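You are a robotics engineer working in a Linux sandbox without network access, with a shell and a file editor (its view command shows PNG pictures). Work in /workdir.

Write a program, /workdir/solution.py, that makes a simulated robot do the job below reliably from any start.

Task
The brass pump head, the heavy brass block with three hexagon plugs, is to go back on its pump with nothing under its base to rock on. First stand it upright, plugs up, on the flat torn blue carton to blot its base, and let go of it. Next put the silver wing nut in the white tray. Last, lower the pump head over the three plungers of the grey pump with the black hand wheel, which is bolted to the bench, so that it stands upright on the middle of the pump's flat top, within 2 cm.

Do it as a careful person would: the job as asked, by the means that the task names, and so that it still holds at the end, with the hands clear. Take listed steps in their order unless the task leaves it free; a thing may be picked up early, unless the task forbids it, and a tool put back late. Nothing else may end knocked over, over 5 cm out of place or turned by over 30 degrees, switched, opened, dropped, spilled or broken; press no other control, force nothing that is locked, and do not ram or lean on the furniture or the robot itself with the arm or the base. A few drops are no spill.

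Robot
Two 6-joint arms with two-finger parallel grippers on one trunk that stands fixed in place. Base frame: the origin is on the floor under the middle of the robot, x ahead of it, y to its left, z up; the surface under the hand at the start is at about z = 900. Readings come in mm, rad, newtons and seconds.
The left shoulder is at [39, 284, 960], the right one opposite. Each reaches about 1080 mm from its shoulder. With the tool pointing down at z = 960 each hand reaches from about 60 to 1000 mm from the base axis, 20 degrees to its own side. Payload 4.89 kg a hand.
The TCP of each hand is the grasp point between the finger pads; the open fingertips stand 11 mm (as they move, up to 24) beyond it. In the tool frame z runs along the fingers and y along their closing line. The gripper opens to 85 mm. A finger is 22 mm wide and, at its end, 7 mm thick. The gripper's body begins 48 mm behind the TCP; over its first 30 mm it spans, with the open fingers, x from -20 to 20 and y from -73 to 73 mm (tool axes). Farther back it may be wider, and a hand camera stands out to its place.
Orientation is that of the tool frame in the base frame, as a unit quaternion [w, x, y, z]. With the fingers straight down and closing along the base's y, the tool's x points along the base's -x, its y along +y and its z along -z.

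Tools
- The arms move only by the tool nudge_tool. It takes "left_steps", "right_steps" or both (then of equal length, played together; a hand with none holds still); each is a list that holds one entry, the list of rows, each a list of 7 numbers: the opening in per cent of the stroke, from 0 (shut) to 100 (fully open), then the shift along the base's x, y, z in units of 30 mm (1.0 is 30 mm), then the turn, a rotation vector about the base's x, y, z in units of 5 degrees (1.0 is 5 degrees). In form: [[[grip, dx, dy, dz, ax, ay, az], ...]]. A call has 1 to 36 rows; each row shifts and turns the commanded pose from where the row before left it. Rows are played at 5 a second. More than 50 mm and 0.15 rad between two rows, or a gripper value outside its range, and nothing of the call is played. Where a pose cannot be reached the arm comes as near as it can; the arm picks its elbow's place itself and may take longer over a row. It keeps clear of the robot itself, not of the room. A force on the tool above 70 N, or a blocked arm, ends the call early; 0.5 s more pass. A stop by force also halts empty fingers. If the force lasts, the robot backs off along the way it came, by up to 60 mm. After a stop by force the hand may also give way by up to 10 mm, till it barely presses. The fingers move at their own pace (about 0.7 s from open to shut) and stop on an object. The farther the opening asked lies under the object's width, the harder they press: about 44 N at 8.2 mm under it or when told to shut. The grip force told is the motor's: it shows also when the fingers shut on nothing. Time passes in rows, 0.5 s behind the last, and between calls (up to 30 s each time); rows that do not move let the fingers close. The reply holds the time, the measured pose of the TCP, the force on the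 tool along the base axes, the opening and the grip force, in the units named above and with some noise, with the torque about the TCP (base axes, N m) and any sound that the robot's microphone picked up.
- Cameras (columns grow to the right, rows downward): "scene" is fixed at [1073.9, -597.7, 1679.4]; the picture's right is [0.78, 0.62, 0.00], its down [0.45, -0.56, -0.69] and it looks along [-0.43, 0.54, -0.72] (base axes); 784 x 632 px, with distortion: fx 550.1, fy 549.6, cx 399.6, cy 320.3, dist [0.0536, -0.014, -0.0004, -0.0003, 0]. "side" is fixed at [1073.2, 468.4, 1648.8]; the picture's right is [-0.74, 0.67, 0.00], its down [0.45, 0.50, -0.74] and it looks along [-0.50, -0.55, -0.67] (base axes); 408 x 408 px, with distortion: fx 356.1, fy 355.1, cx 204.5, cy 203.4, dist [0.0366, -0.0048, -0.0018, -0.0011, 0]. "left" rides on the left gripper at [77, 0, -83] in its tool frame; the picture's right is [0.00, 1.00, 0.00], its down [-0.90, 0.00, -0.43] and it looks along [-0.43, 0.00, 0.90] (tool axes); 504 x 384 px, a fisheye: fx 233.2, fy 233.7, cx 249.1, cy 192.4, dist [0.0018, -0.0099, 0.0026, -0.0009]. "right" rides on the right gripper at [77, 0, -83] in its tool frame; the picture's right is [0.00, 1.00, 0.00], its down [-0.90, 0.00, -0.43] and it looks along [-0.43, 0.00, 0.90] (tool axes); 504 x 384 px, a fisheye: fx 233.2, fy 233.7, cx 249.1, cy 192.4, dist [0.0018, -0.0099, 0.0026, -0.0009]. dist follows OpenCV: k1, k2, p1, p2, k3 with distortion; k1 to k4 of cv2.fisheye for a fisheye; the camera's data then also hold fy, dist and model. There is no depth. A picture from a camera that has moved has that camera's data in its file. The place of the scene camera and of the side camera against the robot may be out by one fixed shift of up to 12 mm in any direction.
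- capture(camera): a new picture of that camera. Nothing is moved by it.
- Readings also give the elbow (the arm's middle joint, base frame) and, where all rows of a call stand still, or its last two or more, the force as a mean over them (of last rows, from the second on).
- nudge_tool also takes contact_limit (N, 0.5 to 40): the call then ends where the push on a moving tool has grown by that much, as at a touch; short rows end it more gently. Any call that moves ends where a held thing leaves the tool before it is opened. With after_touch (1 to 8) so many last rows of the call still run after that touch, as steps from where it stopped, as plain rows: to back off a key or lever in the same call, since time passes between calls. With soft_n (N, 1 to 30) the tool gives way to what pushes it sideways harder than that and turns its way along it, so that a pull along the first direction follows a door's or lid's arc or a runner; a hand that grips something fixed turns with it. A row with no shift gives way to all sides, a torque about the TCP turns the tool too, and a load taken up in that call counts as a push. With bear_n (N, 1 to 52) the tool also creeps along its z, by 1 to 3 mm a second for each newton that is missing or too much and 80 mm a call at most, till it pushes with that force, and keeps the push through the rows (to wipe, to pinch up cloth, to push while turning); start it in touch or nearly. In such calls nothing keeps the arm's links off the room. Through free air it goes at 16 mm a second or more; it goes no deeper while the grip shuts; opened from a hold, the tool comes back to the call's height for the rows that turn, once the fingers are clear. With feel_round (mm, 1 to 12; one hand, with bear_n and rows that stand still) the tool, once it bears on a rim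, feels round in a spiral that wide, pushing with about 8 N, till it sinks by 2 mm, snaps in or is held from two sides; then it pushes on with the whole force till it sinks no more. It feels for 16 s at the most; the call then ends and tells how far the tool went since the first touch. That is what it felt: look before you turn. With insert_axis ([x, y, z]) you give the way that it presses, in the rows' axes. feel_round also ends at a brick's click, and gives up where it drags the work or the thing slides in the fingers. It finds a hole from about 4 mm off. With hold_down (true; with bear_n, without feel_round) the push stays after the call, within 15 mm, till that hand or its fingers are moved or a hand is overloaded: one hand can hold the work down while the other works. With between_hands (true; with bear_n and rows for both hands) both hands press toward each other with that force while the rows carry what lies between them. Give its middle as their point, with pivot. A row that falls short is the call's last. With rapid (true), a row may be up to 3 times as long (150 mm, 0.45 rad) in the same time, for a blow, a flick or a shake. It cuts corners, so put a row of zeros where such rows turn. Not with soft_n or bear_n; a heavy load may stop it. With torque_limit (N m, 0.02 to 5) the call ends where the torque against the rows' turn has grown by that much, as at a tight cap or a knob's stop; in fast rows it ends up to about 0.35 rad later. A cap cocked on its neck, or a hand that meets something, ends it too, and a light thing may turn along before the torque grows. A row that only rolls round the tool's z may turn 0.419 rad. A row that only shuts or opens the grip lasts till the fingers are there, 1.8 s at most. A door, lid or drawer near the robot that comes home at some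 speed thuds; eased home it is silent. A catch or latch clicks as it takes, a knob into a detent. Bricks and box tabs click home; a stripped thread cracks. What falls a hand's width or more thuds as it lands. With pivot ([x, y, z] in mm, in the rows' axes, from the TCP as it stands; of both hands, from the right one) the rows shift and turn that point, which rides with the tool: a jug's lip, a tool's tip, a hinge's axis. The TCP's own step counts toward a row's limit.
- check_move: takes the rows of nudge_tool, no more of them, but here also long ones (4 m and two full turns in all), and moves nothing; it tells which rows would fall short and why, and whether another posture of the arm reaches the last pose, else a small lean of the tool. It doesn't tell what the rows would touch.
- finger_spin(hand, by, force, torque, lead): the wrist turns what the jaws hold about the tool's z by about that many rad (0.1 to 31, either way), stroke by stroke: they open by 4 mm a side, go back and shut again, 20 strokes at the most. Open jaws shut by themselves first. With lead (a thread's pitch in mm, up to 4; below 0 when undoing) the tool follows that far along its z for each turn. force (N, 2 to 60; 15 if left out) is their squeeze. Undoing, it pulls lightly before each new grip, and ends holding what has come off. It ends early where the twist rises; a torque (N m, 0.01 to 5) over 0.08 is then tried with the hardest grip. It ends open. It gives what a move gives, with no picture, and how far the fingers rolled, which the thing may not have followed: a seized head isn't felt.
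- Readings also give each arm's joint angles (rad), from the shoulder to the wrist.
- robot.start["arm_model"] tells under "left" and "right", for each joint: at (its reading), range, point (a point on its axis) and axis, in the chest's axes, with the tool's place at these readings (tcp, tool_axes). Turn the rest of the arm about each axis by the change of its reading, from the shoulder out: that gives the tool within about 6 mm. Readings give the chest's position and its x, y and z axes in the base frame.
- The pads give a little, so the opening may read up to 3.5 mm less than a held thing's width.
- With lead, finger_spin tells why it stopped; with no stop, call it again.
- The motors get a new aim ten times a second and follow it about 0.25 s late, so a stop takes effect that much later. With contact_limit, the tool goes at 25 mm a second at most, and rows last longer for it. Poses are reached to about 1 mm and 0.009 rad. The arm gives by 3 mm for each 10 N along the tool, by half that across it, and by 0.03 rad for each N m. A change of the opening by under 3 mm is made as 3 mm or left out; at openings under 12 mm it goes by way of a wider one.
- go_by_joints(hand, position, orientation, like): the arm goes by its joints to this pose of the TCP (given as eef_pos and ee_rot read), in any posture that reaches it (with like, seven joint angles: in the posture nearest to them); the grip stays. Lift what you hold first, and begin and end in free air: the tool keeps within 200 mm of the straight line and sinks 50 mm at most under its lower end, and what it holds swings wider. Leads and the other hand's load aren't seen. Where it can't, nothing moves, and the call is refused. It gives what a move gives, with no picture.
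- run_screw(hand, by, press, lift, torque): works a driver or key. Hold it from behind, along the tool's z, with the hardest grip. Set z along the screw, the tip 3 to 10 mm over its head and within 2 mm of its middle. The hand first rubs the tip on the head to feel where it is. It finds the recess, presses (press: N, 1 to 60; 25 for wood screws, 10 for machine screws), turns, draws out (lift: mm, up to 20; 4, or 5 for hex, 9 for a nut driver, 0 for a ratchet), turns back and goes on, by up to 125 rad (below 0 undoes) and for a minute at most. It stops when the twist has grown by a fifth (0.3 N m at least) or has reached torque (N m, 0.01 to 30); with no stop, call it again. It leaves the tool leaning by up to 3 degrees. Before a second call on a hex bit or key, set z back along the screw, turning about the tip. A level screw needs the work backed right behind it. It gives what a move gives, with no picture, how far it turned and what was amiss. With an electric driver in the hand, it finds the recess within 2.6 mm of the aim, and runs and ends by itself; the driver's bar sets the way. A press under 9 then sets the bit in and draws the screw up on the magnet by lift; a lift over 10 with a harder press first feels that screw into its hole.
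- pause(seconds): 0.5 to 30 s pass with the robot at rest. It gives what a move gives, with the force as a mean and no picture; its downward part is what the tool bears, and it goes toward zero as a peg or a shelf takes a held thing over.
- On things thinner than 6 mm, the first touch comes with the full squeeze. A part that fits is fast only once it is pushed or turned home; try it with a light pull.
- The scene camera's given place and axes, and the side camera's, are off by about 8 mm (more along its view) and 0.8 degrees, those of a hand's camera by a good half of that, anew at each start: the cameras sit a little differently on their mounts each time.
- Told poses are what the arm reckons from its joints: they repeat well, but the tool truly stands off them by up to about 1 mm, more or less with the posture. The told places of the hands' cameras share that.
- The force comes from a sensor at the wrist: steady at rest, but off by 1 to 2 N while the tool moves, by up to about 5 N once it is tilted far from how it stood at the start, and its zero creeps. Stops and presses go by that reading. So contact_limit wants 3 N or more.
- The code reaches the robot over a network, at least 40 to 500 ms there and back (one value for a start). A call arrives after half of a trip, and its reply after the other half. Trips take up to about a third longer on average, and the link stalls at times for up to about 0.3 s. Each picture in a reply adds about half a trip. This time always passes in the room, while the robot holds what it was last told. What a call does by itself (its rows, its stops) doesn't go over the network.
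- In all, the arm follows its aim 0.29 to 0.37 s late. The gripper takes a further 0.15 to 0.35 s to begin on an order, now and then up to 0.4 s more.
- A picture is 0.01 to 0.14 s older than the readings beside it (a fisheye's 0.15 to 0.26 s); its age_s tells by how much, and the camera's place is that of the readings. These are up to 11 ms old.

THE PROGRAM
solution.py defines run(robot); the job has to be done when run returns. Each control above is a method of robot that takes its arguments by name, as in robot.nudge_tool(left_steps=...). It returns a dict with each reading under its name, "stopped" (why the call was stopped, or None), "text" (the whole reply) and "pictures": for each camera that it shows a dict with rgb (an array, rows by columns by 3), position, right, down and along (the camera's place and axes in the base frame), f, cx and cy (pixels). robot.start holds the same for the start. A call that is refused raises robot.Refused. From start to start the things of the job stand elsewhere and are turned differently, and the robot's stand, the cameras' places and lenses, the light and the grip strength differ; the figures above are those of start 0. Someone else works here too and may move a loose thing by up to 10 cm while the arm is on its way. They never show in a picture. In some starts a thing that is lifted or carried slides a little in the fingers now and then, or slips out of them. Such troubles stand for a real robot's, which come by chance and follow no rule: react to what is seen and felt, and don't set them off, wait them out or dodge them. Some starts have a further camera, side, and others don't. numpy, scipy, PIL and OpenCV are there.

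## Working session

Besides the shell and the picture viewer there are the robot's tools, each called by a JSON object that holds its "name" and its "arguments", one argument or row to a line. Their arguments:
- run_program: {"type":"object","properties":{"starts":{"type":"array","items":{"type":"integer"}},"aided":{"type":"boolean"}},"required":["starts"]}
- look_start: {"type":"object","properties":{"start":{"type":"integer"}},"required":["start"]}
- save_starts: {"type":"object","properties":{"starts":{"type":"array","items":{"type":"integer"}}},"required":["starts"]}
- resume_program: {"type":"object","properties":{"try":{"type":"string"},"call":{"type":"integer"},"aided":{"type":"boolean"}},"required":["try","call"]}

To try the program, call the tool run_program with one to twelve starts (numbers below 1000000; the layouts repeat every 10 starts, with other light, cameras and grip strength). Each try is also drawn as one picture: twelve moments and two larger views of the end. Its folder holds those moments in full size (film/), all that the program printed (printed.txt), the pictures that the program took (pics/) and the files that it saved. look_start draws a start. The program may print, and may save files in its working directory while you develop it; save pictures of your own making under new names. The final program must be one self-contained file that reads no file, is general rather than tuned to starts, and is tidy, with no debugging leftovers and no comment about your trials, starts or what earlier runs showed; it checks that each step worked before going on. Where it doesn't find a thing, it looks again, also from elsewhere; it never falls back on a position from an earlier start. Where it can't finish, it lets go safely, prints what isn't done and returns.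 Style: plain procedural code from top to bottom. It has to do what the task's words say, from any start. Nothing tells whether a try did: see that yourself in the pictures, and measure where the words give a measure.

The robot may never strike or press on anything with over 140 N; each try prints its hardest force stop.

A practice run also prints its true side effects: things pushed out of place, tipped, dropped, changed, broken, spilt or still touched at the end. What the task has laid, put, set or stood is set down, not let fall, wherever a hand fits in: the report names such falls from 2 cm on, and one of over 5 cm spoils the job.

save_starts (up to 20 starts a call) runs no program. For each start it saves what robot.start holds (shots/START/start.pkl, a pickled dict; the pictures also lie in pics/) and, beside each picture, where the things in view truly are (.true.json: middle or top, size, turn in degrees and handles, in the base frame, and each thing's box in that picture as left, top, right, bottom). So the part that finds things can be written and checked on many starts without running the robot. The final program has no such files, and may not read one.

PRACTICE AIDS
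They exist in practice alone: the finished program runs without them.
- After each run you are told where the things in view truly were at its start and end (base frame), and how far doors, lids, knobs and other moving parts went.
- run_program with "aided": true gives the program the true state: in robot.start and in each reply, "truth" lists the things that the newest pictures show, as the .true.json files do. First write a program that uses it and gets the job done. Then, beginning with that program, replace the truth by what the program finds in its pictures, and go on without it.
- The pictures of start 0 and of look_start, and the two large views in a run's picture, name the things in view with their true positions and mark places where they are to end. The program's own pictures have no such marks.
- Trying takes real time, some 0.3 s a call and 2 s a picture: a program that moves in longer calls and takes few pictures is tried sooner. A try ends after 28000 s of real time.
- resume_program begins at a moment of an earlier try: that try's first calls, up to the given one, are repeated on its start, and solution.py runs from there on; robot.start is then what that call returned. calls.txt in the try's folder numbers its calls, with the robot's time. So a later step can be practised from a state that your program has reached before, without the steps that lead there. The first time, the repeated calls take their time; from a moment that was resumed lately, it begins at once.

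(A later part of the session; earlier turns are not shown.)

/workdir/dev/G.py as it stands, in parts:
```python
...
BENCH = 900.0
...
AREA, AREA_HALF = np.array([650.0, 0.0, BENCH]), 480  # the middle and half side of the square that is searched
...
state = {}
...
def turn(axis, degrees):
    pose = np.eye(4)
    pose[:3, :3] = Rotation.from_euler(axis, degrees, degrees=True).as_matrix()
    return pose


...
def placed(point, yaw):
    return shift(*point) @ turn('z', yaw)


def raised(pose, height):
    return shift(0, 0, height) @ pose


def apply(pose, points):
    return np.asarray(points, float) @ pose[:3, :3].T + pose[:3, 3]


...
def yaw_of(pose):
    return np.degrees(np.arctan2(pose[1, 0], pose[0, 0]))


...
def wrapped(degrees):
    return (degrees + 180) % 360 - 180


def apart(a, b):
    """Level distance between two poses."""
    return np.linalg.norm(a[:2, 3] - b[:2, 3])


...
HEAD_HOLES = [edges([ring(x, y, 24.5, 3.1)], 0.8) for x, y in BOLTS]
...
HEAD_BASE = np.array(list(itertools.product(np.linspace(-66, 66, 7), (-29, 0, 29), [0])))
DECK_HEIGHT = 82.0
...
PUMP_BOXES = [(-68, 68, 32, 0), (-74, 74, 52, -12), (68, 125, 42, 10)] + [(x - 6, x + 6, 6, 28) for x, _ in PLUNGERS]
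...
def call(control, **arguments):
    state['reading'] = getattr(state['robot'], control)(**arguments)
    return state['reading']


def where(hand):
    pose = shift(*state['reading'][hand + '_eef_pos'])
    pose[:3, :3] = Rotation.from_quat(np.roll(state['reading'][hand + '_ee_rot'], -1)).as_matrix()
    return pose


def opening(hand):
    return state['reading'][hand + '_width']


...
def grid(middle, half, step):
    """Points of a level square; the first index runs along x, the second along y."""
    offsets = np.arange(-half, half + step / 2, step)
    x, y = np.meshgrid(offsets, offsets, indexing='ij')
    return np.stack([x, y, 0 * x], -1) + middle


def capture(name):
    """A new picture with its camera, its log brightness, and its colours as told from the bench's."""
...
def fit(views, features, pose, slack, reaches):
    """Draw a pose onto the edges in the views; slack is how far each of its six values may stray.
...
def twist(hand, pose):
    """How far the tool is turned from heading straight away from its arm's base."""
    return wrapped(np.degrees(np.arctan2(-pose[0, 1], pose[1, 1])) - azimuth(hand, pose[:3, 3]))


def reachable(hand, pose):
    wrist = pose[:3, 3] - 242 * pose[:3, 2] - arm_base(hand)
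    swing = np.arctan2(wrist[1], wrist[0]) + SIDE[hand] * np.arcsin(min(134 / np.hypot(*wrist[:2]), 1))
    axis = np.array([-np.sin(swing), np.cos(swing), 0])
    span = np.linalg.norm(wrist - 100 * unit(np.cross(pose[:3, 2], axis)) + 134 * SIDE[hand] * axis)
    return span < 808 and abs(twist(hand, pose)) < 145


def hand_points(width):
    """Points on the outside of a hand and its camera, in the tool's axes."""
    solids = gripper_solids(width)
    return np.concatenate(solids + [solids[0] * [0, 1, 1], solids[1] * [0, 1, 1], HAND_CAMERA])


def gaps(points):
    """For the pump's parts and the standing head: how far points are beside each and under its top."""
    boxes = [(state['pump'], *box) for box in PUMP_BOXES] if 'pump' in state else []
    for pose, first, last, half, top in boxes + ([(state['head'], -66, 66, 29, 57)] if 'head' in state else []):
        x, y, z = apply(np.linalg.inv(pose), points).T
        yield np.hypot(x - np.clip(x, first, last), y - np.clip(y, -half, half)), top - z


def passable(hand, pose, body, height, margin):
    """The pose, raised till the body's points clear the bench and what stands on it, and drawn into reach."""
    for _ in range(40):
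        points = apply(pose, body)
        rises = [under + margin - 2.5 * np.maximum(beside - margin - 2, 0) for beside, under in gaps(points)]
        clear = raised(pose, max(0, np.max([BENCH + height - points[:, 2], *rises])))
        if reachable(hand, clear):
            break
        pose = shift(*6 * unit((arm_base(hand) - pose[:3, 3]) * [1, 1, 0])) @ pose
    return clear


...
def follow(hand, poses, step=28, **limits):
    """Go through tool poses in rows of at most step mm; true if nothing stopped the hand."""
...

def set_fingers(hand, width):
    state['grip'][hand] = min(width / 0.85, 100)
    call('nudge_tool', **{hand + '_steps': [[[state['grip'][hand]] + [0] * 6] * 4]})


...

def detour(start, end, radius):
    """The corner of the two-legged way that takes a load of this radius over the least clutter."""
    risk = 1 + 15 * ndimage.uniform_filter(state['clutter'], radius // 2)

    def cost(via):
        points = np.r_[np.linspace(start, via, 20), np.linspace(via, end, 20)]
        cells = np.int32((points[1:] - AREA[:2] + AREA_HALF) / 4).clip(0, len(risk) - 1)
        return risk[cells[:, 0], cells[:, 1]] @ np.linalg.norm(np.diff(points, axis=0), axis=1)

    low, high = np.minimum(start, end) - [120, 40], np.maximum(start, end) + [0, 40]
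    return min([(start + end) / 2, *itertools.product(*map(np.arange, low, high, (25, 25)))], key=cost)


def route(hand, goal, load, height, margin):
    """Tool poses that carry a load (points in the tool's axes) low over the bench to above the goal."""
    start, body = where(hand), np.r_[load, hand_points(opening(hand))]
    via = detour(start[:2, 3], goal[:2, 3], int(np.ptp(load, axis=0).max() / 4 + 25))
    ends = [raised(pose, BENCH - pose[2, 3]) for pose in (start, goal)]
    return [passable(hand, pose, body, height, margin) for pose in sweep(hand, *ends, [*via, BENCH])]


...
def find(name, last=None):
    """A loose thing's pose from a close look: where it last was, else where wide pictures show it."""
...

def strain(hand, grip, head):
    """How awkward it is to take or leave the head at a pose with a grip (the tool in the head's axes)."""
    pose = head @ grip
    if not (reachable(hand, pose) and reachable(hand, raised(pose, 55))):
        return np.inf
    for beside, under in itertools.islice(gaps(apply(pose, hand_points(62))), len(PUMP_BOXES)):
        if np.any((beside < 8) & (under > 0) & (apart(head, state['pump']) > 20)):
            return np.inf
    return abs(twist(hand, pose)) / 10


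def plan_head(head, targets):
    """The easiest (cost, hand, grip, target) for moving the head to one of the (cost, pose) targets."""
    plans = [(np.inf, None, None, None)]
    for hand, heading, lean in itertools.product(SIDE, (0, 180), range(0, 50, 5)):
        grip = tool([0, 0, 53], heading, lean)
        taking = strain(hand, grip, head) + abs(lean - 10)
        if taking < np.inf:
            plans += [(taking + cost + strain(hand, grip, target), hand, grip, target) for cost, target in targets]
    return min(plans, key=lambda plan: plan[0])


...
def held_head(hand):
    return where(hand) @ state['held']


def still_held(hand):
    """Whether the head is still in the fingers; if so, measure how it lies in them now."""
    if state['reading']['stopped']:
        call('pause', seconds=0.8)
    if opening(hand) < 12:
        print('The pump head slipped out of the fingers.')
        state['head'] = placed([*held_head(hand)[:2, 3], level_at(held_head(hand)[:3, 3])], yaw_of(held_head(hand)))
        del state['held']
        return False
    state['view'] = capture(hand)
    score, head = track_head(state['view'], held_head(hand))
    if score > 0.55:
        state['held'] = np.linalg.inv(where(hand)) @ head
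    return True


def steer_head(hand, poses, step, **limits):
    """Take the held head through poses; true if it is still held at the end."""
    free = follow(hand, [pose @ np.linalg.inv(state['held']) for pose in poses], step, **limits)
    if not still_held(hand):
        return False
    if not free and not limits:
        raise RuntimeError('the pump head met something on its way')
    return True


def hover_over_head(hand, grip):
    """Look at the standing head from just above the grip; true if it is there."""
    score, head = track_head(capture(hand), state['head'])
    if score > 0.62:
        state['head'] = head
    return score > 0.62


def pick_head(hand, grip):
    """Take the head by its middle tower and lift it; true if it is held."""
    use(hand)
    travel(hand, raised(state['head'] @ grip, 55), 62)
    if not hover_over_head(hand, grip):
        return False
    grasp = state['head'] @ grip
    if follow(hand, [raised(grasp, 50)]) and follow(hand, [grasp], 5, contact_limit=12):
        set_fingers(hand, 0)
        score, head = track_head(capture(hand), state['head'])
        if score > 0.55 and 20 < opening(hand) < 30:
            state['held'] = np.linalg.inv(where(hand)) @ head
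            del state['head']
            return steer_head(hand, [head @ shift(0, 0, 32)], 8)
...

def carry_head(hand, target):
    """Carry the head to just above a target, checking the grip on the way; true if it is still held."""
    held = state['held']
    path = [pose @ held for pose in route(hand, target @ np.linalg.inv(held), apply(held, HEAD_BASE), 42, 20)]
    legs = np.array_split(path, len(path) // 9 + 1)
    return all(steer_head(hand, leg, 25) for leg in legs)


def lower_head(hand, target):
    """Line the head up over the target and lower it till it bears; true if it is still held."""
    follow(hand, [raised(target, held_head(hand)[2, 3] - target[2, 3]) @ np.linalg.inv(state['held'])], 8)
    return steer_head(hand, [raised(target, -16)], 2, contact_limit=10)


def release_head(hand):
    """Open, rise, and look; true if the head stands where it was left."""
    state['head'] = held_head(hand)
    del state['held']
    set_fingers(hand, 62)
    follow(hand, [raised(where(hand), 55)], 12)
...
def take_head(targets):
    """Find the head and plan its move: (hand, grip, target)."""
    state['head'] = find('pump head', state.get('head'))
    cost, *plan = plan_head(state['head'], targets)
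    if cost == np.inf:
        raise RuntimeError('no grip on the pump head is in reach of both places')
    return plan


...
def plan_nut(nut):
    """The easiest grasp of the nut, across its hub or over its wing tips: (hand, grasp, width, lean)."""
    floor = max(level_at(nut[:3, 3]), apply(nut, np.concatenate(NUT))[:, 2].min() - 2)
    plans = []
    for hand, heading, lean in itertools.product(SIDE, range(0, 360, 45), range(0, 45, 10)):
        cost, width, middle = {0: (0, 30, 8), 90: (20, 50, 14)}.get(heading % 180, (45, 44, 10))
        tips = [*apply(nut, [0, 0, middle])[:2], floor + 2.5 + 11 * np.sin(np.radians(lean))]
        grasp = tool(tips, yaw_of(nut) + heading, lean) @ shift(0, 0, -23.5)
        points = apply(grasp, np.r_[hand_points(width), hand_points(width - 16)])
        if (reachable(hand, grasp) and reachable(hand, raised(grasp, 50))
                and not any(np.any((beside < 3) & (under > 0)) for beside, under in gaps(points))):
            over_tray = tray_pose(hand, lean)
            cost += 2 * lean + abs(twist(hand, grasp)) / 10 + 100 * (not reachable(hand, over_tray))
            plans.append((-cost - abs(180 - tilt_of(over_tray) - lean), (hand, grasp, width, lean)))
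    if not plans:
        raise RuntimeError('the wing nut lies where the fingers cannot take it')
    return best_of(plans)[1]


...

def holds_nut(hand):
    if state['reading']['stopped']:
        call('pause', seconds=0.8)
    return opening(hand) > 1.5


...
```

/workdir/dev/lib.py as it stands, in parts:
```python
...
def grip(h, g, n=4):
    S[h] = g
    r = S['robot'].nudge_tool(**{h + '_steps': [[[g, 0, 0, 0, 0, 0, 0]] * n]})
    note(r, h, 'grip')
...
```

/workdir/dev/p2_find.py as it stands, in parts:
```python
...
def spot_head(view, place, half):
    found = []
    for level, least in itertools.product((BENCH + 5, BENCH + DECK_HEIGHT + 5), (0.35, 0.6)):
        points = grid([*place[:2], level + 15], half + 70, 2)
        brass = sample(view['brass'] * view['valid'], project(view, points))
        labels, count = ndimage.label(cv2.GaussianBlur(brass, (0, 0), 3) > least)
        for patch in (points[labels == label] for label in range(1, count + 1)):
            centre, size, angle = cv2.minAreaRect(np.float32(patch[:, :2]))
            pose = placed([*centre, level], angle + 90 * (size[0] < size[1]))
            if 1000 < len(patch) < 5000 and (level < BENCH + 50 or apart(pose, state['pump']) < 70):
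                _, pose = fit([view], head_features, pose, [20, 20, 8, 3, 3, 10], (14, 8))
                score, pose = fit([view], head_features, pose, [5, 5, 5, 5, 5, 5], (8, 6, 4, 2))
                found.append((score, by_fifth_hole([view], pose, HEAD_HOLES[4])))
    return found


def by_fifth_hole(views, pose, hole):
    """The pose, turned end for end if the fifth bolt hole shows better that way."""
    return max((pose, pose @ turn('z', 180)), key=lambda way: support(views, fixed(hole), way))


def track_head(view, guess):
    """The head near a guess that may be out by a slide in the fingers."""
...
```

{"name": "run_program", "arguments": {
  "starts": [100,101,102,103,104,105,106,107,108,109],
  "aided": true
}}

```text
start 100: the program ran to its end; ended at 271 s after 92 calls; force stops 0; side effects: none; picture: runs/014_start100/film.png
truly, at the start (base frame, mm): brass pump head middle [550.0, 150.0, 924.0], turned -90.0 degrees; torn carton middle [860.0, -331.0, 908.0], turned -4.0 degrees; wing nut middle [799.0, 107.0, 992.0], turned -90.0 degrees; white sorting tray middle [425.0, -48.0, 909.0], turned -169.0 degrees; pump deck top [790.0, 160.0, 982.0], turned -90.0 degrees; valve plug middle [550.0, 180.0, 951.0], turned -90.0 degrees; valve plug middle [550.0, 150.0, 951.0], turned -90.0 degrees; valve plug middle [550.0, 120.0, 951.0], turned -90.0 degrees; water seal middle [680.0, -281.0, 902.0], turned 10.0 degrees; left pump plunger middle [790.0, 190.0, 987.0], slid to -0.0 (shut -4.0, open 4.0); worn oil seal middle [790.0, 190.0, 984.0], turned -90.0 degrees; middle pump plunger middle [790.0, 160.0, 991.0], slid to 3.5 (shut -4.0, open 4.0); scuffed brass spacer middle [701.0, -250.0, 904.0], turned -70.0 degrees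; worn oil seal middle [790.0, 160.0, 984.0], turned -40.0 degrees; water seal middle [699.0, -292.0, 902.0], turned -50.0 degrees; large o-ring middle [669.0, -136.0, 901.0], turned 20.0 degrees
truly, at the end (base frame, mm): brass pump head middle [852.0, -338.0, 936.0], turned -96.0 degrees; torn carton middle [860.0, -330.0, 907.0], turned -4.0 degrees; wing nut middle [425.0, -49.0, 914.0], turned -52.0 degrees; white sorting tray middle [425.0, -48.0, 909.0], turned -169.0 degrees; pump deck top [790.0, 160.0, 982.0], turned -90.0 degrees
truly, parts that move: left pump plunger slides from -4 (shut) to 4 (open) mm: -0 at the start, -0 to -0 on the way, -0 at the end; middle pump plunger slides from -4 (shut) to 4 (open) mm: 3.5 at the start, 3.5 to 3.5 on the way, 3.5 at the end; right pump plunger slides from -4 (shut) to 4 (open) mm: -3.5 at the start, -3.5 to -3.5 on the way, -3.5 at the end; pump hand wheel turns from 0 (shut) to 360 (open) degrees: 0 at the start, 0 to 0 on the way, 0 at the end; torn carton flap turns from 0 (shut) to 120 (open) degrees: 2.4 at the start, 2.4 to 3.3 on the way, 2.5 at the end
Done: blotting the pump head on the carton
Done: putting the wing nut in the tray
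Stopped, as the pump head met something on its way. Not done: seating the pump head on the pump

start 101: the program ran to its end; ended at 266 s after 98 calls; force stops 0; side effects: none; picture: runs/014_start101/film.png
truly, at the start (base frame, mm): brass pump head middle [450.0, 150.0, 924.0], turned -90.0 degrees; torn carton middle [771.0, -218.0, 907.0], turned -49.0 degrees; wing nut middle [699.0, 107.0, 992.0], turned -90.0 degrees; white sorting tray middle [469.0, -294.0, 909.0], turned 144.0 degrees; pump deck top [690.0, 160.0, 982.0], turned -90.0 degrees; scuffed brass spacer middle [601.0, -250.0, 904.0], turned -70.0 degrees; water seal middle [580.0, -281.0, 902.0], turned 10.0 degrees; valve plug middle [450.0, 180.0, 951.0], turned -90.0 degrees; oil seal middle [620.0, -223.0, 902.0], turned -90.0 degrees; water seal middle [599.0, -292.0, 902.0], turned -50.0 degrees; large o-ring middle [569.0, -136.0, 901.0], turned 20.0 degrees; valve plug middle [450.0, 150.0, 951.0], turned -90.0 degrees; oil seal middle [635.0, -242.0, 902.0], turned -60.0 degrees; valve plug middle [450.0, 120.0, 951.0], turned -90.0 degrees; clean brass spacer middle [628.0, -277.0, 904.0], turned -12.0 degrees; large o-ring middle [577.0, -113.0, 902.0], turned -70.0 degrees
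truly, at the end (base frame, mm): brass pump head middle [690.0, 161.0, 1006.0], turned -90.0 degrees; torn carton middle [772.0, -217.0, 907.0], turned -49.0 degrees; wing nut middle [469.0, -294.0, 914.0], turned -163.0 degrees; white sorting tray middle [469.0, -294.0, 909.0], turned 144.0 degrees; pump deck top [690.0, 160.0, 982.0], turned -90.0 degrees; shop rag middle [349.0, 679.0, 914.0], its own corners [[365.0, 745.0, 901.0], [387.0, 596.0, 903.0], [324.0, 612.0, 917.0], [323.0, 714.0, 901.0]], 42% lying open; seal carrier middle [650.0, -450.0, 906.0], turned -70.0 degrees; steel dip cup middle [705.0, -600.0, 925.0], turned -90.0 degrees; nail brush middle [720.0, 560.0, 917.0], turned -80.0 degrees
truly, parts that move: left pump plunger slides from -4 (shut) to 4 (open) mm: -0 at the start, -0 to -0 on the way, -0 at the end; middle pump plunger slides from -4 (shut) to 4 (open) mm: 3.5 at the start, 3.5 to 3.5 on the way, 3.5 at the end; right pump plunger slides from -4 (shut) to 4 (open) mm: -3.5 at the start, -3.5 to -3.5 on the way, -3.5 at the end; pump hand wheel turns from 0 (shut) to 360 (open) degrees: 0 at the start, 0 to 0 on the way, 0 at the end; torn carton flap turns from 0 (shut) to 120 (open) degrees: -0 at the start, -4.3 to -0 on the way, -4.2 at the end
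Done: blotting the pump head on the carton
Done: putting the wing nut in the tray
Done: seating the pump head on the pump

start 102: the program ran to its end; ended at 266 s after 100 calls; force stops 0; side effects: none; picture: runs/014_start102/film.png
truly, at the start (base frame, mm): brass pump head middle [500.0, 200.0, 924.0], turned -90.0 degrees; torn carton middle [882.0, -265.0, 907.0], turned -172.0 degrees; wing nut middle [749.0, 157.0, 992.0], turned -90.0 degrees; white sorting tray middle [418.0, -19.0, 909.0], turned -85.0 degrees; pump deck top [740.0, 210.0, 982.0], turned -90.0 degrees; valve plug middle [500.0, 200.0, 951.0], turned -90.0 degrees; valve plug middle [500.0, 170.0, 951.0], turned -90.0 degrees; valve plug middle [500.0, 230.0, 951.0], turned -90.0 degrees; large o-ring middle [619.0, -86.0, 901.0], turned 20.0 degrees; large o-ring middle [627.0, -63.0, 902.0], turned -70.0 degrees; water seal middle [630.0, -231.0, 902.0], turned 10.0 degrees; scuffed brass spacer middle [652.0, -199.0, 904.0], turned -70.0 degrees; large o-ring middle [636.0, -65.0, 901.0], turned 0.0 degrees; water seal middle [649.0, -242.0, 902.0], turned -50.0 degrees; oil seal middle [670.0, -173.0, 902.0], turned -90.0 degrees; back-up washer middle [671.0, -83.0, 901.0], turned -90.0 degrees
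truly, at the end (base frame, mm): brass pump head middle [740.0, 210.0, 1006.0], turned -90.0 degrees; torn carton middle [883.0, -267.0, 907.0], turned -171.0 degrees; wing nut middle [419.0, -20.0, 914.0], turned -50.0 degrees; white sorting tray middle [418.0, -19.0, 909.0], turned -85.0 degrees; pump deck top [740.0, 210.0, 982.0], turned -90.0 degrees; shop rag middle [399.0, 729.0, 914.0], its own corners [[415.0, 795.0, 901.0], [437.0, 646.0, 903.0], [374.0, 662.0, 917.0], [373.0, 764.0, 901.0]], 42% lying open
truly, parts that move: middle pump plunger slides from -4 (shut) to 4 (open) mm: 3.5 at the start, 3.5 to 3.5 on the way, 3.5 at the end; left pump plunger slides from -4 (shut) to 4 (open) mm: -0 at the start, -0 to -0 on the way, -0 at the end; right pump plunger slides from -4 (shut) to 4 (open) mm: -3.5 at the start, -3.5 to -3.5 on the way, -3.5 at the end; pump hand wheel turns from 0 (shut) to 360 (open) degrees: 0 at the start, 0 to 0 on the way, 0 at the end; torn carton flap turns from 0 (shut) to 120 (open) degrees: -0 at the start, -5.5 to -0 on the way, -5.5 at the end; top right spares cabinet drawer slides from 0 (shut) to 125 (open) mm: 0 at the start, 0 to 0 on the way, 0 at the end; middle right spares cabinet drawer slides from 0 (shut) to 125 (open) mm: 0 at the start, 0 to 0 on the way, 0 at the end; top third spares cabinet drawer slides from 0 (shut) to 125 (open) mm: 0 at the start, 0 to 0 on the way, 0 at the end
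Done: blotting the pump head on the carton
Done: putting the wing nut in the tray
Done: seating the pump head on the pump

start 103: the program ran to its end; ended at 321 s after 103 calls; force stops 0; side effects: none; picture: runs/014_start103/film.png
truly, at the start (base frame, mm): brass pump head middle [500.0, 200.0, 924.0], turned -90.0 degrees; torn carton middle [899.0, -273.0, 907.0], turned -134.0 degrees; wing nut middle [749.0, 157.0, 992.0], turned -90.0 degrees; white sorting tray middle [542.0, -224.0, 909.0], turned -178.0 degrees; pump deck top [740.0, 210.0, 982.0], turned -90.0 degrees; water seal middle [630.0, -231.0, 902.0], turned 10.0 degrees; scuffed brass spacer middle [651.0, -200.0, 904.0], turned -70.0 degrees; water seal middle [649.0, -242.0, 902.0], turned -50.0 degrees; oil seal middle [670.0, -173.0, 902.0], turned -90.0 degrees; clean brass spacer middle [678.0, -227.0, 904.0], turned -12.0 degrees; water seal middle [675.0, -253.0, 902.0], turned -90.0 degrees; large o-ring middle [619.0, -86.0, 901.0], turned 20.0 degrees; oil seal middle [685.0, -192.0, 902.0], turned -60.0 degrees; oil seal middle [693.0, -168.0, 902.0], turned -82.0 degrees; large o-ring middle [627.0, -63.0, 902.0], turned -70.0 degrees; clean brass spacer middle [703.0, -237.0, 904.0], turned -11.0 degrees
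truly, at the end (base frame, mm): brass pump head middle [740.0, 210.0, 1006.0], turned -90.0 degrees; torn carton middle [900.0, -273.0, 907.0], turned -134.0 degrees; wing nut middle [542.0, -225.0, 914.0], turned -53.0 degrees; white sorting tray middle [542.0, -224.0, 909.0], turned -178.0 degrees; pump deck top [740.0, 210.0, 982.0], turned -90.0 degrees; shop rag middle [399.0, 729.0, 914.0], its own corners [[415.0, 795.0, 901.0], [437.0, 646.0, 903.0], [374.0, 662.0, 917.0], [373.0, 764.0, 901.0]], 42% lying open
truly, parts that move: middle pump plunger slides from -4 (shut) to 4 (open) mm: 3.5 at the start, 3.5 to 3.5 on the way, 3.5 at the end; left pump plunger slides from -4 (shut) to 4 (open) mm: -0 at the start, -0 to -0 on the way, -0 at the end; right pump plunger slides from -4 (shut) to 4 (open) mm: -3.5 at the start, -3.5 to -3.5 on the way, -3.5 at the end; pump hand wheel turns from 0 (shut) to 360 (open) degrees: 0 at the start, 0 to 0 on the way, 0 at the end; torn carton flap turns from 0 (shut) to 120 (open) degrees: -0 at the start, -6.1 to -0 on the way, -5.5 at the end; top right spares cabinet drawer slides from 0 (shut) to 125 (open) mm: 0 at the start, 0 to 0 on the way, 0 at the end; middle right spares cabinet drawer slides from 0 (shut) to 125 (open) mm: 0 at the start, 0 to 0 on the way, 0 at the end; top third spares cabinet drawer slides from 0 (shut) to 125 (open) mm: 0 at the start, 0 to 0 on the way, 0 at the end
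Done: blotting the pump head on the carton
Done: putting the wing nut in the tray
Done: seating the pump head on the pump

start 104: the program ran to its end; ended at 275 s after 101 calls; force stops 0; side effects: none; picture: runs/014_start104/film.png
truly, at the start (base frame, mm): brass pump head middle [500.0, 100.0, 924.0], turned -90.0 degrees; torn carton middle [823.0, -300.0, 907.0], turned 64.0 degrees; wing nut middle [749.0, 57.0, 992.0], turned -90.0 degrees; white sorting tray middle [517.0, -272.0, 909.0], turned -66.0 degrees; pump deck top [740.0, 110.0, 982.0], turned -90.0 degrees; water seal middle [630.0, -331.0, 902.0], turned 10.0 degrees; scuffed brass spacer middle [651.0, -300.0, 904.0], turned -70.0 degrees; valve plug middle [500.0, 100.0, 951.0], turned -90.0 degrees; valve plug middle [500.0, 70.0, 951.0], turned -90.0 degrees; valve plug middle [500.0, 130.0, 951.0], turned -90.0 degrees; large o-ring middle [619.0, -186.0, 901.0], turned 20.0 degrees; water seal middle [649.0, -342.0, 902.0], turned -50.0 degrees; oil seal middle [670.0, -273.0, 902.0], turned -90.0 degrees; large o-ring middle [627.0, -163.0, 902.0], turned -70.0 degrees; clean brass spacer middle [678.0, -327.0, 904.0], turned -12.0 degrees; oil seal middle [685.0, -292.0, 902.0], turned -60.0 degrees
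truly, at the end (base frame, mm): brass pump head middle [740.0, 110.0, 1006.0], turned -90.0 degrees; torn carton middle [822.0, -300.0, 907.0], turned 64.0 degrees; wing nut middle [517.0, -273.0, 914.0], turned -56.0 degrees; white sorting tray middle [517.0, -272.0, 909.0], turned -66.0 degrees; pump deck top [740.0, 110.0, 982.0], turned -90.0 degrees; shop rag middle [399.0, 629.0, 914.0], its own corners [[415.0, 695.0, 901.0], [437.0, 546.0, 903.0], [374.0, 562.0, 917.0], [373.0, 664.0, 901.0]], 42% lying open; seal carrier middle [700.0, -500.0, 906.0], turned -70.0 degrees
truly, parts that move: left pump plunger slides from -4 (shut) to 4 (open) mm: -0 at the start, -0 to -0 on the way, -0 at the end; middle pump plunger slides from -4 (shut) to 4 (open) mm: 3.5 at the start, 3.5 to 3.5 on the way, 3.5 at the end; pump hand wheel turns from 0 (shut) to 360 (open) degrees: 0 at the start, 0 to 0 on the way, 0 at the end; right pump plunger slides from -4 (shut) to 4 (open) mm: -3.5 at the start, -3.5 to -3.5 on the way, -3.5 at the end; torn carton flap turns from 0 (shut) to 120 (open) degrees: -0 at the start, -6.1 to -0 on the way, -6.1 at the end
Done: blotting the pump head on the carton
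Done: putting the wing nut in the tray
Done: seating the pump head on the pump

start 105: the program ran to its end; ended at 310 s after 100 calls; force stops 0; side effects: none; picture: runs/014_start105/film.png
truly, at the start (base frame, mm): brass pump head middle [450.0, 100.0, 924.0], turned -90.0 degrees; torn carton middle [858.0, -383.0, 907.0], turned -156.0 degrees; wing nut middle [699.0, 57.0, 992.0], turned -90.0 degrees; white sorting tray middle [424.0, -339.0, 909.0], turned 113.0 degrees; pump deck top [690.0, 110.0, 982.0], turned -90.0 degrees; water seal middle [580.0, -331.0, 902.0], turned 10.0 degrees; water seal middle [599.0, -342.0, 902.0], turned -50.0 degrees; scuffed brass spacer middle [601.0, -300.0, 904.0], turned -70.0 degrees; water seal middle [625.0, -353.0, 902.0], turned -90.0 degrees; clean brass spacer middle [628.0, -327.0, 904.0], turned -12.0 degrees; oil seal middle [620.0, -273.0, 902.0], turned -90.0 degrees; oil seal middle [635.0, -292.0, 902.0], turned -60.0 degrees; clean brass spacer middle [653.0, -337.0, 904.0], turned -11.0 degrees; valve plug middle [450.0, 70.0, 951.0], turned -90.0 degrees; valve plug middle [450.0, 100.0, 951.0], turned -90.0 degrees; oil seal middle [643.0, -268.0, 902.0], turned -82.0 degrees
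truly, at the end (base frame, mm): brass pump head middle [691.0, 110.0, 1006.0], turned -90.0 degrees; torn carton middle [860.0, -385.0, 907.0], turned -156.0 degrees; wing nut middle [425.0, -338.0, 914.0], turned -168.0 degrees; white sorting tray middle [424.0, -339.0, 909.0], turned 113.0 degrees; pump deck top [690.0, 110.0, 982.0], turned -90.0 degrees; shop rag middle [349.0, 629.0, 914.0], its own corners [[365.0, 695.0, 901.0], [387.0, 546.0, 903.0], [324.0, 562.0, 917.0], [323.0, 664.0, 901.0]], 42% lying open; seal carrier middle [650.0, -500.0, 906.0], turned -70.0 degrees; water seal middle [580.0, -331.0, 902.0], turned 10.0 degrees; water seal middle [599.0, -342.0, 902.0], turned -50.0 degrees; task lamp button middle [670.0, 705.0, 912.0], slid to -0.0 (shut 0.0, open 3.0); water seal middle [625.0, -353.0, 902.0], turned -90.0 degrees; steel dip cup middle [705.0, -650.0, 925.0], turned -90.0 degrees; nail brush middle [720.0, 510.0, 917.0], turned -80.0 degrees; scuffed brass spacer middle [601.0, -300.0, 904.0], turned -70.0 degrees
truly, parts that move: left pump plunger slides from -4 (shut) to 4 (open) mm: -0 at the start, -0 to -0 on the way, -0 at the end; middle pump plunger slides from -4 (shut) to 4 (open) mm: 3.5 at the start, 3.5 to 3.5 on the way, 3.5 at the end; pump hand wheel turns from 0 (shut) to 360 (open) degrees: 0 at the start, 0 to 0 on the way, 0 at the end; right pump plunger slides from -4 (shut) to 4 (open) mm: -3.5 at the start, -3.5 to -3.5 on the way, -3.5 at the end; task lamp button slides from 0 (shut) to 3 (open) mm: -0 at the start, -0 to -0 on the way, -0 at the end; torn carton flap turns from 0 (shut) to 120 (open) degrees: -0 at the start, -6.1 to -0 on the way, -6.1 at the end; top right spares cabinet drawer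 slides from 0 (shut) to 125 (open) mm: 0 at the start, 0 to 0 on the way, 0 at the end; middle right spares cabinet drawer slides from 0 (shut) to 125 (open) mm: 0 at the start, 0 to 0 on the way, 0 at the end
Done: blotting the pump head on the carton
Done: putting the wing nut in the tray
Done: seating the pump head on the pump

start 106: the program ran to its end; ended at 274 s after 99 calls; force stops 0; side effects: none; picture: runs/014_start106/film.png
truly, at the start (base frame, mm): brass pump head middle [500.0, 200.0, 924.0], turned -90.0 degrees; torn carton middle [892.0, -26.0, 907.0], turned 26.0 degrees; wing nut middle [749.0, 157.0, 992.0], turned -90.0 degrees; white sorting tray middle [541.0, -285.0, 909.0], turned 100.0 degrees; pump deck top [740.0, 210.0, 982.0], turned -90.0 degrees; valve plug middle [500.0, 230.0, 951.0], turned -90.0 degrees; valve plug middle [500.0, 200.0, 951.0], turned -90.0 degrees; valve plug middle [500.0, 170.0, 951.0], turned -90.0 degrees; middle pump plunger middle [740.0, 210.0, 991.0], slid to 3.5 (shut -4.0, open 4.0); left pump plunger middle [740.0, 240.0, 987.0], slid to -0.0 (shut -4.0, open 4.0); worn oil seal middle [740.0, 240.0, 984.0], turned -90.0 degrees; worn oil seal middle [740.0, 210.0, 984.0], turned -40.0 degrees; worn oil seal middle [740.0, 180.0, 984.0], turned 10.0 degrees; right pump plunger middle [740.0, 180.0, 984.0], slid to -3.5 (shut -4.0, open 4.0)
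truly, at the end (base frame, mm): brass pump head middle [740.0, 209.0, 1006.0], turned -90.0 degrees; torn carton middle [891.0, -26.0, 907.0], turned 26.0 degrees; wing nut middle [542.0, -286.0, 914.0], turned -56.0 degrees; white sorting tray middle [541.0, -285.0, 909.0], turned 100.0 degrees; pump deck top [740.0, 210.0, 982.0], turned -90.0 degrees; shop rag middle [399.0, 729.0, 914.0], its own corners [[415.0, 795.0, 901.0], [437.0, 646.0, 903.0], [374.0, 662.0, 917.0], [373.0, 764.0, 901.0]], 42% lying open
truly, parts that move: middle pump plunger slides from -4 (shut) to 4 (open) mm: 3.5 at the start, 3.5 to 3.5 on the way, 3.5 at the end; left pump plunger slides from -4 (shut) to 4 (open) mm: -0 at the start, -0 to -0 on the way, -0 at the end; right pump plunger slides from -4 (shut) to 4 (open) mm: -3.5 at the start, -3.5 to -3.5 on the way, -3.5 at the end; pump hand wheel turns from 0 (shut) to 360 (open) degrees: 0 at the start, 0 to 0 on the way, 0 at the end; torn carton flap turns from 0 (shut) to 120 (open) degrees: -0 at the start, -6.1 to -0 on the way, -5.1 at the end; middle left spares cabinet drawer slides from 0 (shut) to 125 (open) mm: 0 at the start, 0 to 0 on the way, 0 at the end; middle second spares cabinet drawer slides from 0 (shut) to 125 (open) mm: 0 at the start, 0 to 0 on the way, 0 at the end
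Done: blotting the pump head on the carton
Done: putting the wing nut in the tray
Done: seating the pump head on the pump

start 107: the program ran to its end; ended at 273 s after 99 calls; force stops 0; side effects: none; picture: runs/014_start107/film.png
truly, at the start (base frame, mm): brass pump head middle [450.0, 200.0, 924.0], turned -90.0 degrees; torn carton middle [859.0, 37.0, 907.0], turned 11.0 degrees; wing nut middle [686.0, 163.0, 992.0], turned -3.0 degrees; white sorting tray middle [361.0, -50.0, 909.0], turned -73.0 degrees; pump deck top [690.0, 210.0, 982.0], turned -90.0 degrees; valve plug middle [450.0, 230.0, 951.0], turned -90.0 degrees; valve plug middle [450.0, 200.0, 951.0], turned -90.0 degrees; valve plug middle [450.0, 170.0, 951.0], turned -90.0 degrees; left pump plunger middle [690.0, 240.0, 987.0], slid to -0.0 (shut -4.0, open 4.0); worn oil seal middle [690.0, 240.0, 984.0], turned -90.0 degrees; middle pump plunger middle [690.0, 210.0, 991.0], slid to 3.5 (shut -4.0, open 4.0); worn oil seal middle [690.0, 210.0, 984.0], turned -40.0 degrees; worn oil seal middle [690.0, 180.0, 984.0], turned 10.0 degrees; right pump plunger middle [690.0, 180.0, 984.0], slid to -3.5 (shut -4.0, open 4.0); pump hand wheel middle [690.0, 296.0, 948.0], turned to 0.0 degrees (shut 0.0, open 360.0); large o-ring middle [569.0, -86.0, 901.0], turned 20.0 degrees
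truly, at the end (base frame, mm): brass pump head middle [690.0, 210.0, 1006.0], turned -90.0 degrees; torn carton middle [859.0, 37.0, 907.0], turned 11.0 degrees; wing nut middle [361.0, -51.0, 914.0], turned 33.0 degrees; white sorting tray middle [361.0, -50.0, 909.0], turned -73.0 degrees; pump deck top [690.0, 210.0, 982.0], turned -90.0 degrees; steel dip cup middle [705.0, -550.0, 925.0], turned -90.0 degrees; seal carrier middle [650.0, -400.0, 906.0], turned -70.0 degrees; nail brush middle [720.0, 610.0, 917.0], turned -80.0 degrees
truly, parts that move: left pump plunger slides from -4 (shut) to 4 (open) mm: -0 at the start, -0 to -0 on the way, -0 at the end; middle pump plunger slides from -4 (shut) to 4 (open) mm: 3.5 at the start, 3.5 to 3.5 on the way, 3.5 at the end; right pump plunger slides from -4 (shut) to 4 (open) mm: -3.5 at the start, -3.5 to -3.5 on the way, -3.5 at the end; pump hand wheel turns from 0 (shut) to 360 (open) degrees: 0 at the start, 0 to 0 on the way, 0 at the end; torn carton flap turns from 0 (shut) to 120 (open) degrees: -0 at the start, -6.1 to -0 on the way, -6.1 at the end; middle left spares cabinet drawer slides from 0 (shut) to 125 (open) mm: 0 at the start, 0 to 0 on the way, 0 at the end; top left spares cabinet drawer slides from 0 (shut) to 125 (open) mm: 0 at the start, 0 to 0 on the way, 0 at the end; bottom left spares cabinet drawer slides from 0 (shut) to 125 (open) mm: 0 at the start, 0 to 0 on the way, 0 at the end
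Done: blotting the pump head on the carton
Done: putting the wing nut in the tray
Done: seating the pump head on the pump

start 108: the program ran to its end; ended at 286 s after 98 calls; force stops 0; side effects: none; picture: runs/014_start108/film.png
truly, at the start (base frame, mm): brass pump head middle [500.0, 150.0, 924.0], turned -90.0 degrees; torn carton middle [865.0, -219.0, 907.0], turned -154.0 degrees; wing nut middle [749.0, 107.0, 992.0], turned -90.0 degrees; white sorting tray middle [515.0, -186.0, 909.0], turned 16.0 degrees; pump deck top [740.0, 160.0, 982.0], turned -90.0 degrees; valve plug middle [500.0, 180.0, 951.0], turned -90.0 degrees; valve plug middle [500.0, 150.0, 951.0], turned -90.0 degrees; valve plug middle [500.0, 120.0, 951.0], turned -90.0 degrees; left pump plunger middle [740.0, 190.0, 987.0], slid to -0.0 (shut -4.0, open 4.0); water seal middle [630.0, -281.0, 902.0], turned 10.0 degrees; worn oil seal middle [740.0, 190.0, 984.0], turned -90.0 degrees; scuffed brass spacer middle [651.0, -250.0, 904.0], turned -70.0 degrees; middle pump plunger middle [740.0, 160.0, 991.0], slid to 3.5 (shut -4.0, open 4.0); worn oil seal middle [740.0, 160.0, 984.0], turned -40.0 degrees; water seal middle [649.0, -292.0, 902.0], turned -50.0 degrees; large o-ring middle [619.0, -136.0, 901.0], turned 20.0 degrees
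truly, at the end (base frame, mm): brass pump head middle [739.0, 160.0, 1006.0], turned 90.0 degrees; torn carton middle [866.0, -220.0, 907.0], turned -154.0 degrees; wing nut middle [516.0, -185.0, 914.0], turned -52.0 degrees; white sorting tray middle [515.0, -186.0, 909.0], turned 16.0 degrees; pump deck top [740.0, 160.0, 982.0], turned -90.0 degrees; shop rag middle [399.0, 679.0, 914.0], its own corners [[415.0, 745.0, 901.0], [437.0, 596.0, 903.0], [374.0, 612.0, 917.0], [373.0, 714.0, 901.0]], 42% lying open; seal carrier middle [700.0, -450.0, 906.0], turned -70.0 degrees
truly, parts that move: left pump plunger slides from -4 (shut) to 4 (open) mm: -0 at the start, -0 to -0 on the way, -0 at the end; middle pump plunger slides from -4 (shut) to 4 (open) mm: 3.5 at the start, 3.5 to 3.5 on the way, 3.5 at the end; right pump plunger slides from -4 (shut) to 4 (open) mm: -3.5 at the start, -3.5 to -3.5 on the way, -3.5 at the end; pump hand wheel turns from 0 (shut) to 360 (open) degrees: 0 at the start, 0 to 0 on the way, 0 at the end; torn carton flap turns from 0 (shut) to 120 (open) degrees: -0 at the start, -6.1 to -0 on the way, -6.1 at the end
Done: blotting the pump head on the carton
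Done: putting the wing nut in the tray
Done: seating the pump head on the pump

start 109: the program ran to its end; ended at 269 s after 99 calls; force stops 0; side effects: none; picture: runs/014_start109/film.png
truly, at the start (base frame, mm): brass pump head middle [550.0, 100.0, 924.0], turned -90.0 degrees; torn carton middle [878.0, -352.0, 907.0], turned -36.0 degrees; wing nut middle [799.0, 57.0, 992.0], turned -90.0 degrees; white sorting tray middle [588.0, -358.0, 909.0], turned 99.0 degrees; pump deck top [790.0, 110.0, 982.0], turned -90.0 degrees; valve plug middle [550.0, 130.0, 951.0], turned -90.0 degrees; valve plug middle [550.0, 100.0, 951.0], turned -90.0 degrees; valve plug middle [550.0, 70.0, 951.0], turned -90.0 degrees; large o-ring middle [669.0, -186.0, 901.0], turned 20.0 degrees; water seal middle [680.0, -331.0, 902.0], turned 10.0 degrees; large o-ring middle [677.0, -163.0, 902.0], turned -70.0 degrees; scuffed brass spacer middle [701.0, -300.0, 904.0], turned -70.0 degrees; large o-ring middle [686.0, -165.0, 901.0], turned 0.0 degrees; water seal middle [699.0, -342.0, 902.0], turned -50.0 degrees; oil seal middle [720.0, -273.0, 902.0], turned -90.0 degrees; back-up washer middle [721.0, -183.0, 901.0], turned -90.0 degrees
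truly, at the end (base frame, mm): brass pump head middle [790.0, 110.0, 1006.0], turned -90.0 degrees; torn carton middle [879.0, -351.0, 907.0], turned -36.0 degrees; wing nut middle [588.0, -359.0, 914.0], turned -57.0 degrees; white sorting tray middle [588.0, -358.0, 909.0], turned 99.0 degrees; pump deck top [790.0, 110.0, 982.0], turned -90.0 degrees; shop rag middle [449.0, 629.0, 914.0], its own corners [[465.0, 695.0, 901.0], [487.0, 546.0, 903.0], [424.0, 562.0, 917.0], [423.0, 664.0, 901.0]], 42% lying open
truly, parts that move: left pump plunger slides from -4 (shut) to 4 (open) mm: -0 at the start, -0 to -0 on the way, -0 at the end; middle pump plunger slides from -4 (shut) to 4 (open) mm: 3.5 at the start, 3.5 to 3.5 on the way, 3.5 at the end; pump hand wheel turns from 0 (shut) to 360 (open) degrees: 0 at the start, 0 to 0 on the way, 0 at the end; right pump plunger slides from -4 (shut) to 4 (open) mm: -3.5 at the start, -3.5 to -3.5 on the way, -3.5 at the end; torn carton flap turns from 0 (shut) to 120 (open) degrees: -0 at the start, -6.1 to -0 on the way, -6 at the end
Done: blotting the pump head on the carton
Done: putting the wing nut in the tray
Done: seating the pump head on the pump
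```

```bash
cd /workdir; tail -12 runs/014_start100/log.txt | cut -c1-330; echo; grep -h "take_head\|calibrate\|spot_head(view#1[01]\|TRUE brass" runs/014_start108/log.txt | sed 's/take_head(.*) -> (/take_head -> (/' | cut -c1-200; grep "track_head" runs/014_start108/log.txt | head -3
```

```text
 230.9 find(pump head, <848.6 -337.9 911.5 y84.9 t4.7>) -> <851.6 -337.7 911.0 y84.8 t3.0> [0.5]
 230.9 take_head(((0, <789.3 159.7 981.7 y89.9 t0.0>), (60, <789.3 159.7 981.7 y-90.1 t0.0>))) -> (right, <0.0 0.0 53.0 y180.0 t145.0>, <789.3 159.7 981.7 y89.9 t0.0>) [0.5]
 237.4 sight_deck(right, <0.0 0.0 53.0 y180.0 t145.0>, <789.3 159.7 981.7 y89.9 t0.0>) -> <788.5 158.8 981.2 y89.8 t0.0> [0.2]
 244.3 track_head(view#30, <851.6 -337.7 911.0 y84.8 t3.0>) -> (0.83, <848.7 -338.8 912.2 y84.9 t4.1>) [0.3]
 252.1    TRUE brass pump head [852.0, -339.0, 936.0] y-95.0 t4
 252.1 track_head(view#31, <848.7 -338.8 912.2 y84.9 t4.1>) -> (0.82, <849.0 -338.8 912.7 y84.7 t3.9>) [0.4]
 254.7    follow right <853.6 -343.8 993.5 y-97.7 t142.6> off 5.5 w 18.7 F [1.1, -1.2, -4.3] stopped in row 6 (right hand): the held thing left the tool; the commanded pose is now the measured one
 256.3    TRUE brass pump head [852.0, -338.0, 936.0] y-96.0 t4
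 256.3    TRUE torn carton [860.0, -330.0, 907.0] y-4.0 t0
 256.3 track_head(view#32, <849.9 -340.0 938.9 y84.8 t4.0>) -> (0.80, <849.4 -338.2 912.4 y84.1 t3.6>) [1.8]
 259.9    follow right <853.9 -343.8 993.0 y-97.6 t142.5> off 159.8 w 18.7 F [0.9, -0.3, -0.8] stopped in row 3 (right hand): the force on the tool changed by as much as was asked; the commanded pose now lies on the row's line, as far along as the tool got
 270.6 mount {'left': array([-0.9, -3. ,  0.3, -0.1,  0.2,  0.1]), 'right': array([-0.4,  5.4,  0.8, -0.3, -0. , -0.2])} cpu 42

   4.6    TRUE brass pump head [500.0, 150.0, 924.0] y-90.0 t0
  55.0 calibrate -> <739.7 160.9 981.9 y89.9 t0.0> [0.5]
  82.8 spot_head(view#11, [498.2 149.7 895.5], 130) -> ((0.86, <499.8 150.6 899.2 y89.9 t0.4>), (0.85, <499.8 150.6 899.1 y89.9 t0.3>)) [0.7]
  82.8 take_head -> (right, <0.0 0.0 53.0 y180.0 t170.0>, <870.0 -212.5 911.0 y-68.0 t0.0>) [4.1]
 108.1    TRUE brass pump head [500.0, 151.0, 953.0] y-90.0 t0
 111.7    TRUE brass pump head [536.0, 7.0, 967.0] y-138.0 t0
 115.3    TRUE brass pump head [664.0, -118.0, 966.0] y167.0 t0
 118.8    TRUE brass pump head [792.0, -246.0, 966.0] y112.0 t1
 122.3    TRUE brass pump head [869.0, -209.0, 966.0] y116.0 t1
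 130.6    TRUE brass pump head [869.0, -209.0, 937.0] y117.0 t4
 135.9    TRUE brass pump head [868.0, -210.0, 936.0] y117.0 t4
 228.6 take_head -> (right, <0.0 0.0 53.0 y180.0 t155.0>, <739.7 160.9 981.9 y89.9 t0.0>) [0.5]
 248.2    TRUE brass pump head [867.0, -210.0, 936.0] y117.0 t4
 251.0    TRUE brass pump head [865.0, -210.0, 966.0] y117.0 t4
 254.4    TRUE brass pump head [856.0, -65.0, 968.0] y108.0 t3
 258.2    TRUE brass pump head [806.0, 51.0, 1050.0] y99.0 t1
 261.4    TRUE brass pump head [739.0, 160.0, 1053.0] y90.0 t0
 271.5    TRUE brass pump head [739.0, 160.0, 1006.0] y90.0 t0
  97.6 track_head(view#12, <499.8 150.6 899.2 y89.9 t0.4>) -> (0.82, <499.2 152.1 898.6 y89.9 t0.7>) [0.3]
 105.2 track_head(view#13, <499.2 152.1 898.6 y89.9 t0.7>) -> (0.82, <498.9 151.2 899.8 y89.8 t0.1>) [0.3]
 108.1 track_head(view#14, <498.9 151.8 931.5 y89.8 t0.1>) -> (0.78, <499.0 152.4 929.0 y89.7 t0.2>) [0.4]
```

```bash
cd /workdir && python - <<'E'
p='dev/p3_move.py';s=open(p).read()
a=s.index("def gaps(");b=s.index("def passable")
s=s[:a]+'''def gaps(points, head=None):
    """For the pump's parts, and the head if given: how far points are beside each and under its top."""
    boxes = [(state['pump'], *box) for box in PUMP_BOXES if 'pump' in state]
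    for pose, first, last, half, top in boxes + ([] if head is None else [(head, -66, 66, 29, 57)]):
        x, y, z = apply(np.linalg.inv(pose), points).T
        yield np.hypot(x - np.clip(x, first, last), y - np.clip(y, -half, half)), top - z


def touches(points, margin, head=None):
    return any(np.any((beside < margin) & (under > 0)) for beside, under in gaps(points, head))


'''+s[b:]
s=s.replace("""        rises = [under + margin - 2.5 * np.maximum(beside - margin - 2, 0) for beside, under in gaps(points)]
""","""        rises = [under + margin - 2.5 * np.maximum(beside - margin - 2, 0)
                 for beside, under in gaps(points, state.get('head'))]
""")
s=s.replace('''def detour(start, end, radius):''','''def cells_of(points):
    return tuple(np.int32((points[:, :2] - AREA[:2] + AREA_HALF) / 4).clip(0, AREA_HALF // 2).T)


def detour(start, end, radius):''')
s=s.replace("""        cells = np.int32((points[1:] - AREA[:2] + AREA_HALF) / 4).clip(0, len(risk) - 1)
        return risk[cells[:, 0], cells[:, 1]] @ np""","""        return risk[cells_of(points[1:])] @ np""")
s=s.replace('''def set_fingers(hand, width):''','''def settled_opening(hand):
    """The opening, once the fingers have had time to follow a thing that slipped."""
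    if state['reading']['stopped']:
        call('pause', seconds=0.8)
    return opening(hand)


def set_fingers(hand, width):''')
open(p,'w').write(s)

p='dev/p4_job.py';s=open(p).read()
a=s.index("def strain");b=s.index("def plan_head")
s=s[:a]+'''def strain(hand, grip, head):
    """How awkward it is to take or leave the head at a pose with a grip (the tool in the head's axes)."""
    pose = head @ grip
    if reachable(hand, pose) and reachable(hand, raised(pose, 55)) and not touches(apply(pose, hand_points(62)), 6):
        return abs(twist(hand, pose)) / 10
    return np.inf


'''+s[b:]
a=s.index("def still_held");b=s.index("def hover_over_head")
s=s[:a]+'''def steer_head(hand, poses, step, **limits):
    """Take the held head through poses and measure how it lies in the fingers; true if it is still held."""
    follow(hand, [pose @ np.linalg.inv(state['held']) for pose in poses], step, **limits)
    stopped, head = state['reading']['stopped'], held_head(hand)
    if stopped and not limits and 'left the tool' not in stopped:
        raise RuntimeError('the pump head met something on its way')
    if settled_opening(hand) < 12:
        print('The pump head slipped out of the fingers.')
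        over_pump = touches(apply(raised(head, -head[2, 3]), HEAD_BASE), 40)
        state['head'] = placed([*head[:2, 3], BENCH + over_pump * (DECK_HEIGHT + 25)], yaw_of(head))
        del state['held']
        return False
    state['view'] = capture(hand)
    score, head = track_head(state['view'], head)
    if score > 0.55:
        state['held'] = np.linalg.inv(where(hand)) @ head
    return True


def hangs_loosely(hand):
    """Whether the head has slid so far that the fingers have little more than its plug."""
    return opening(hand) < 22 or apply(np.linalg.inv(state['held']), [0, 0, 24])[2] > 42


def room_below(head):
    """Whether the head is over the carton's middle or over bare bench."""
    under = apply(head, grid(0, 0.5, 0.04).reshape(-1, 3) * [140, 66, 0])
    return apart(head, state['carton']) < 20 or state['clutter'][cells_of(under)].max() == 0


'''+s[b:]
a=s.index("def carry_head");b=s.index("def lower_head")
s=s[:a]+'''def carry_head(hand, target):
    """Carry the head to just above a target in short legs; false if it has to be taken anew."""
    for _ in range(20):
        head, held = held_head(hand), state['held']
        if hangs_loosely(hand) and room_below(head):
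            print('The pump head has slid in the fingers and is set down for a new grip.')
            if lower_head(hand, placed([*head[:2, 3], BENCH], yaw_of(head))):
                release_head(hand)
            return False
        path = route(hand, target @ np.linalg.inv(held), apply(held, HEAD_BASE), 42, 20)
        last = len(path) < 12
        if not steer_head(hand, [pose @ held for pose in (path if last else path[:8])], 25):
            return False
        if last and np.linalg.norm(where(hand)[:3, 3] - path[-1][:3, 3]) < 15:
            return True
    raise RuntimeError('the pump head could not be brought to its place')


'''+s[b:]
s=s.replace('''    state['head'] = find('pump head', state.get('head'))
''','''    last = state.get('head')
    state['head'] = find('pump head', last)
    if last is None:
        state['head'] = by_fifth_hole([state['view']], state['head'], HEAD_HOLES[4])
    elif abs(wrapped(yaw_of(state['head']) - yaw_of(last))) > 90:
        state['head'] = state['head'] @ turn('z', 180)
''')
s=s.replace("""        if (reachable(hand, grasp) and reachable(hand, raised(grasp, 50))
                and not any(np.any((beside < 3) & (under > 0)) for beside, under in gaps(points))):""","""        if reachable(hand, grasp) and reachable(hand, raised(grasp, 50)) and not touches(points, 3, state['head']):""")
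s=s.replace('''def holds_nut(hand):
    if state['reading']['stopped']:
        call('pause', seconds=0.8)
    return opening(hand) > 1.5''','''def holds_nut(hand):
    return settled_opening(hand) > 1.5''')
open(p,'w').write(s)
p='dev/p2_find.py';s=open(p).read()
s=s.replace("""                score, pose = fit([view], head_features, pose, [5, 5, 5, 5, 5, 5], (8, 6, 4, 2))
                found.append((score, by_fifth_hole([view], pose, HEAD_HOLES[4])))
""","""                found.append(fit([view], head_features, pose, [5, 5, 5, 5, 5, 5], (8, 6, 4, 2)))
""")
open(p,'w').write(s)
E
grep -n "def apply" -A2 dev/p1_geo.py; grep -n "still_held" dev/*.py | grep -v G.py; cat dev/trouble.py | head -30
```

```text
45:def apply(pose, points):
46-    return np.asarray(points, float) @ pose[:3, :3].T + pose[:3, 3]
47-
dev/v1_final.py:812:def still_held(hand):
dev/v1_final.py:831:    if not still_held(hand):
import sys,re,glob,numpy as np
for D in sys.argv[1:]:
    print(D); last={}
    for l in open(D+'/log.txt'):
        l=l.strip()
        m=re.match(r'(\S+) t=\S+ (.*?): .* tilt (\S+) rel \[(.*)\] w (\S+)',l)
        if not m:
            if l: print('  ',l[:200])
            continue
        tag,n=m[1],m[2];rel=np.array(m[4].split(),float)
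        held=tag.split('_')[-1] in('lift','carry','over','down','tray') and ((n[0]=='b' and tag[0] in 'AB') or (n[1]=='i' and tag[0]=='n'))
        if held:
            k=tag[0]
            if k in last and np.abs(rel-last[k][0]).max()<2.5 and abs(float(m[3])-last[k][1])<2 : continue
            if k not in last and (n[0]=='w' and rel[2]<19 or n[0]=='b' and float(m[3])<5 and np.linalg.norm(rel)<33): last[k]=(rel,float(m[3])); continue
            last[k]=(rel,float(m[3]))
        if tag=='nut_after' and n[1]=='i' and m[3]=='0': continue
        print('  ',l.replace('brass pump ',''))
```

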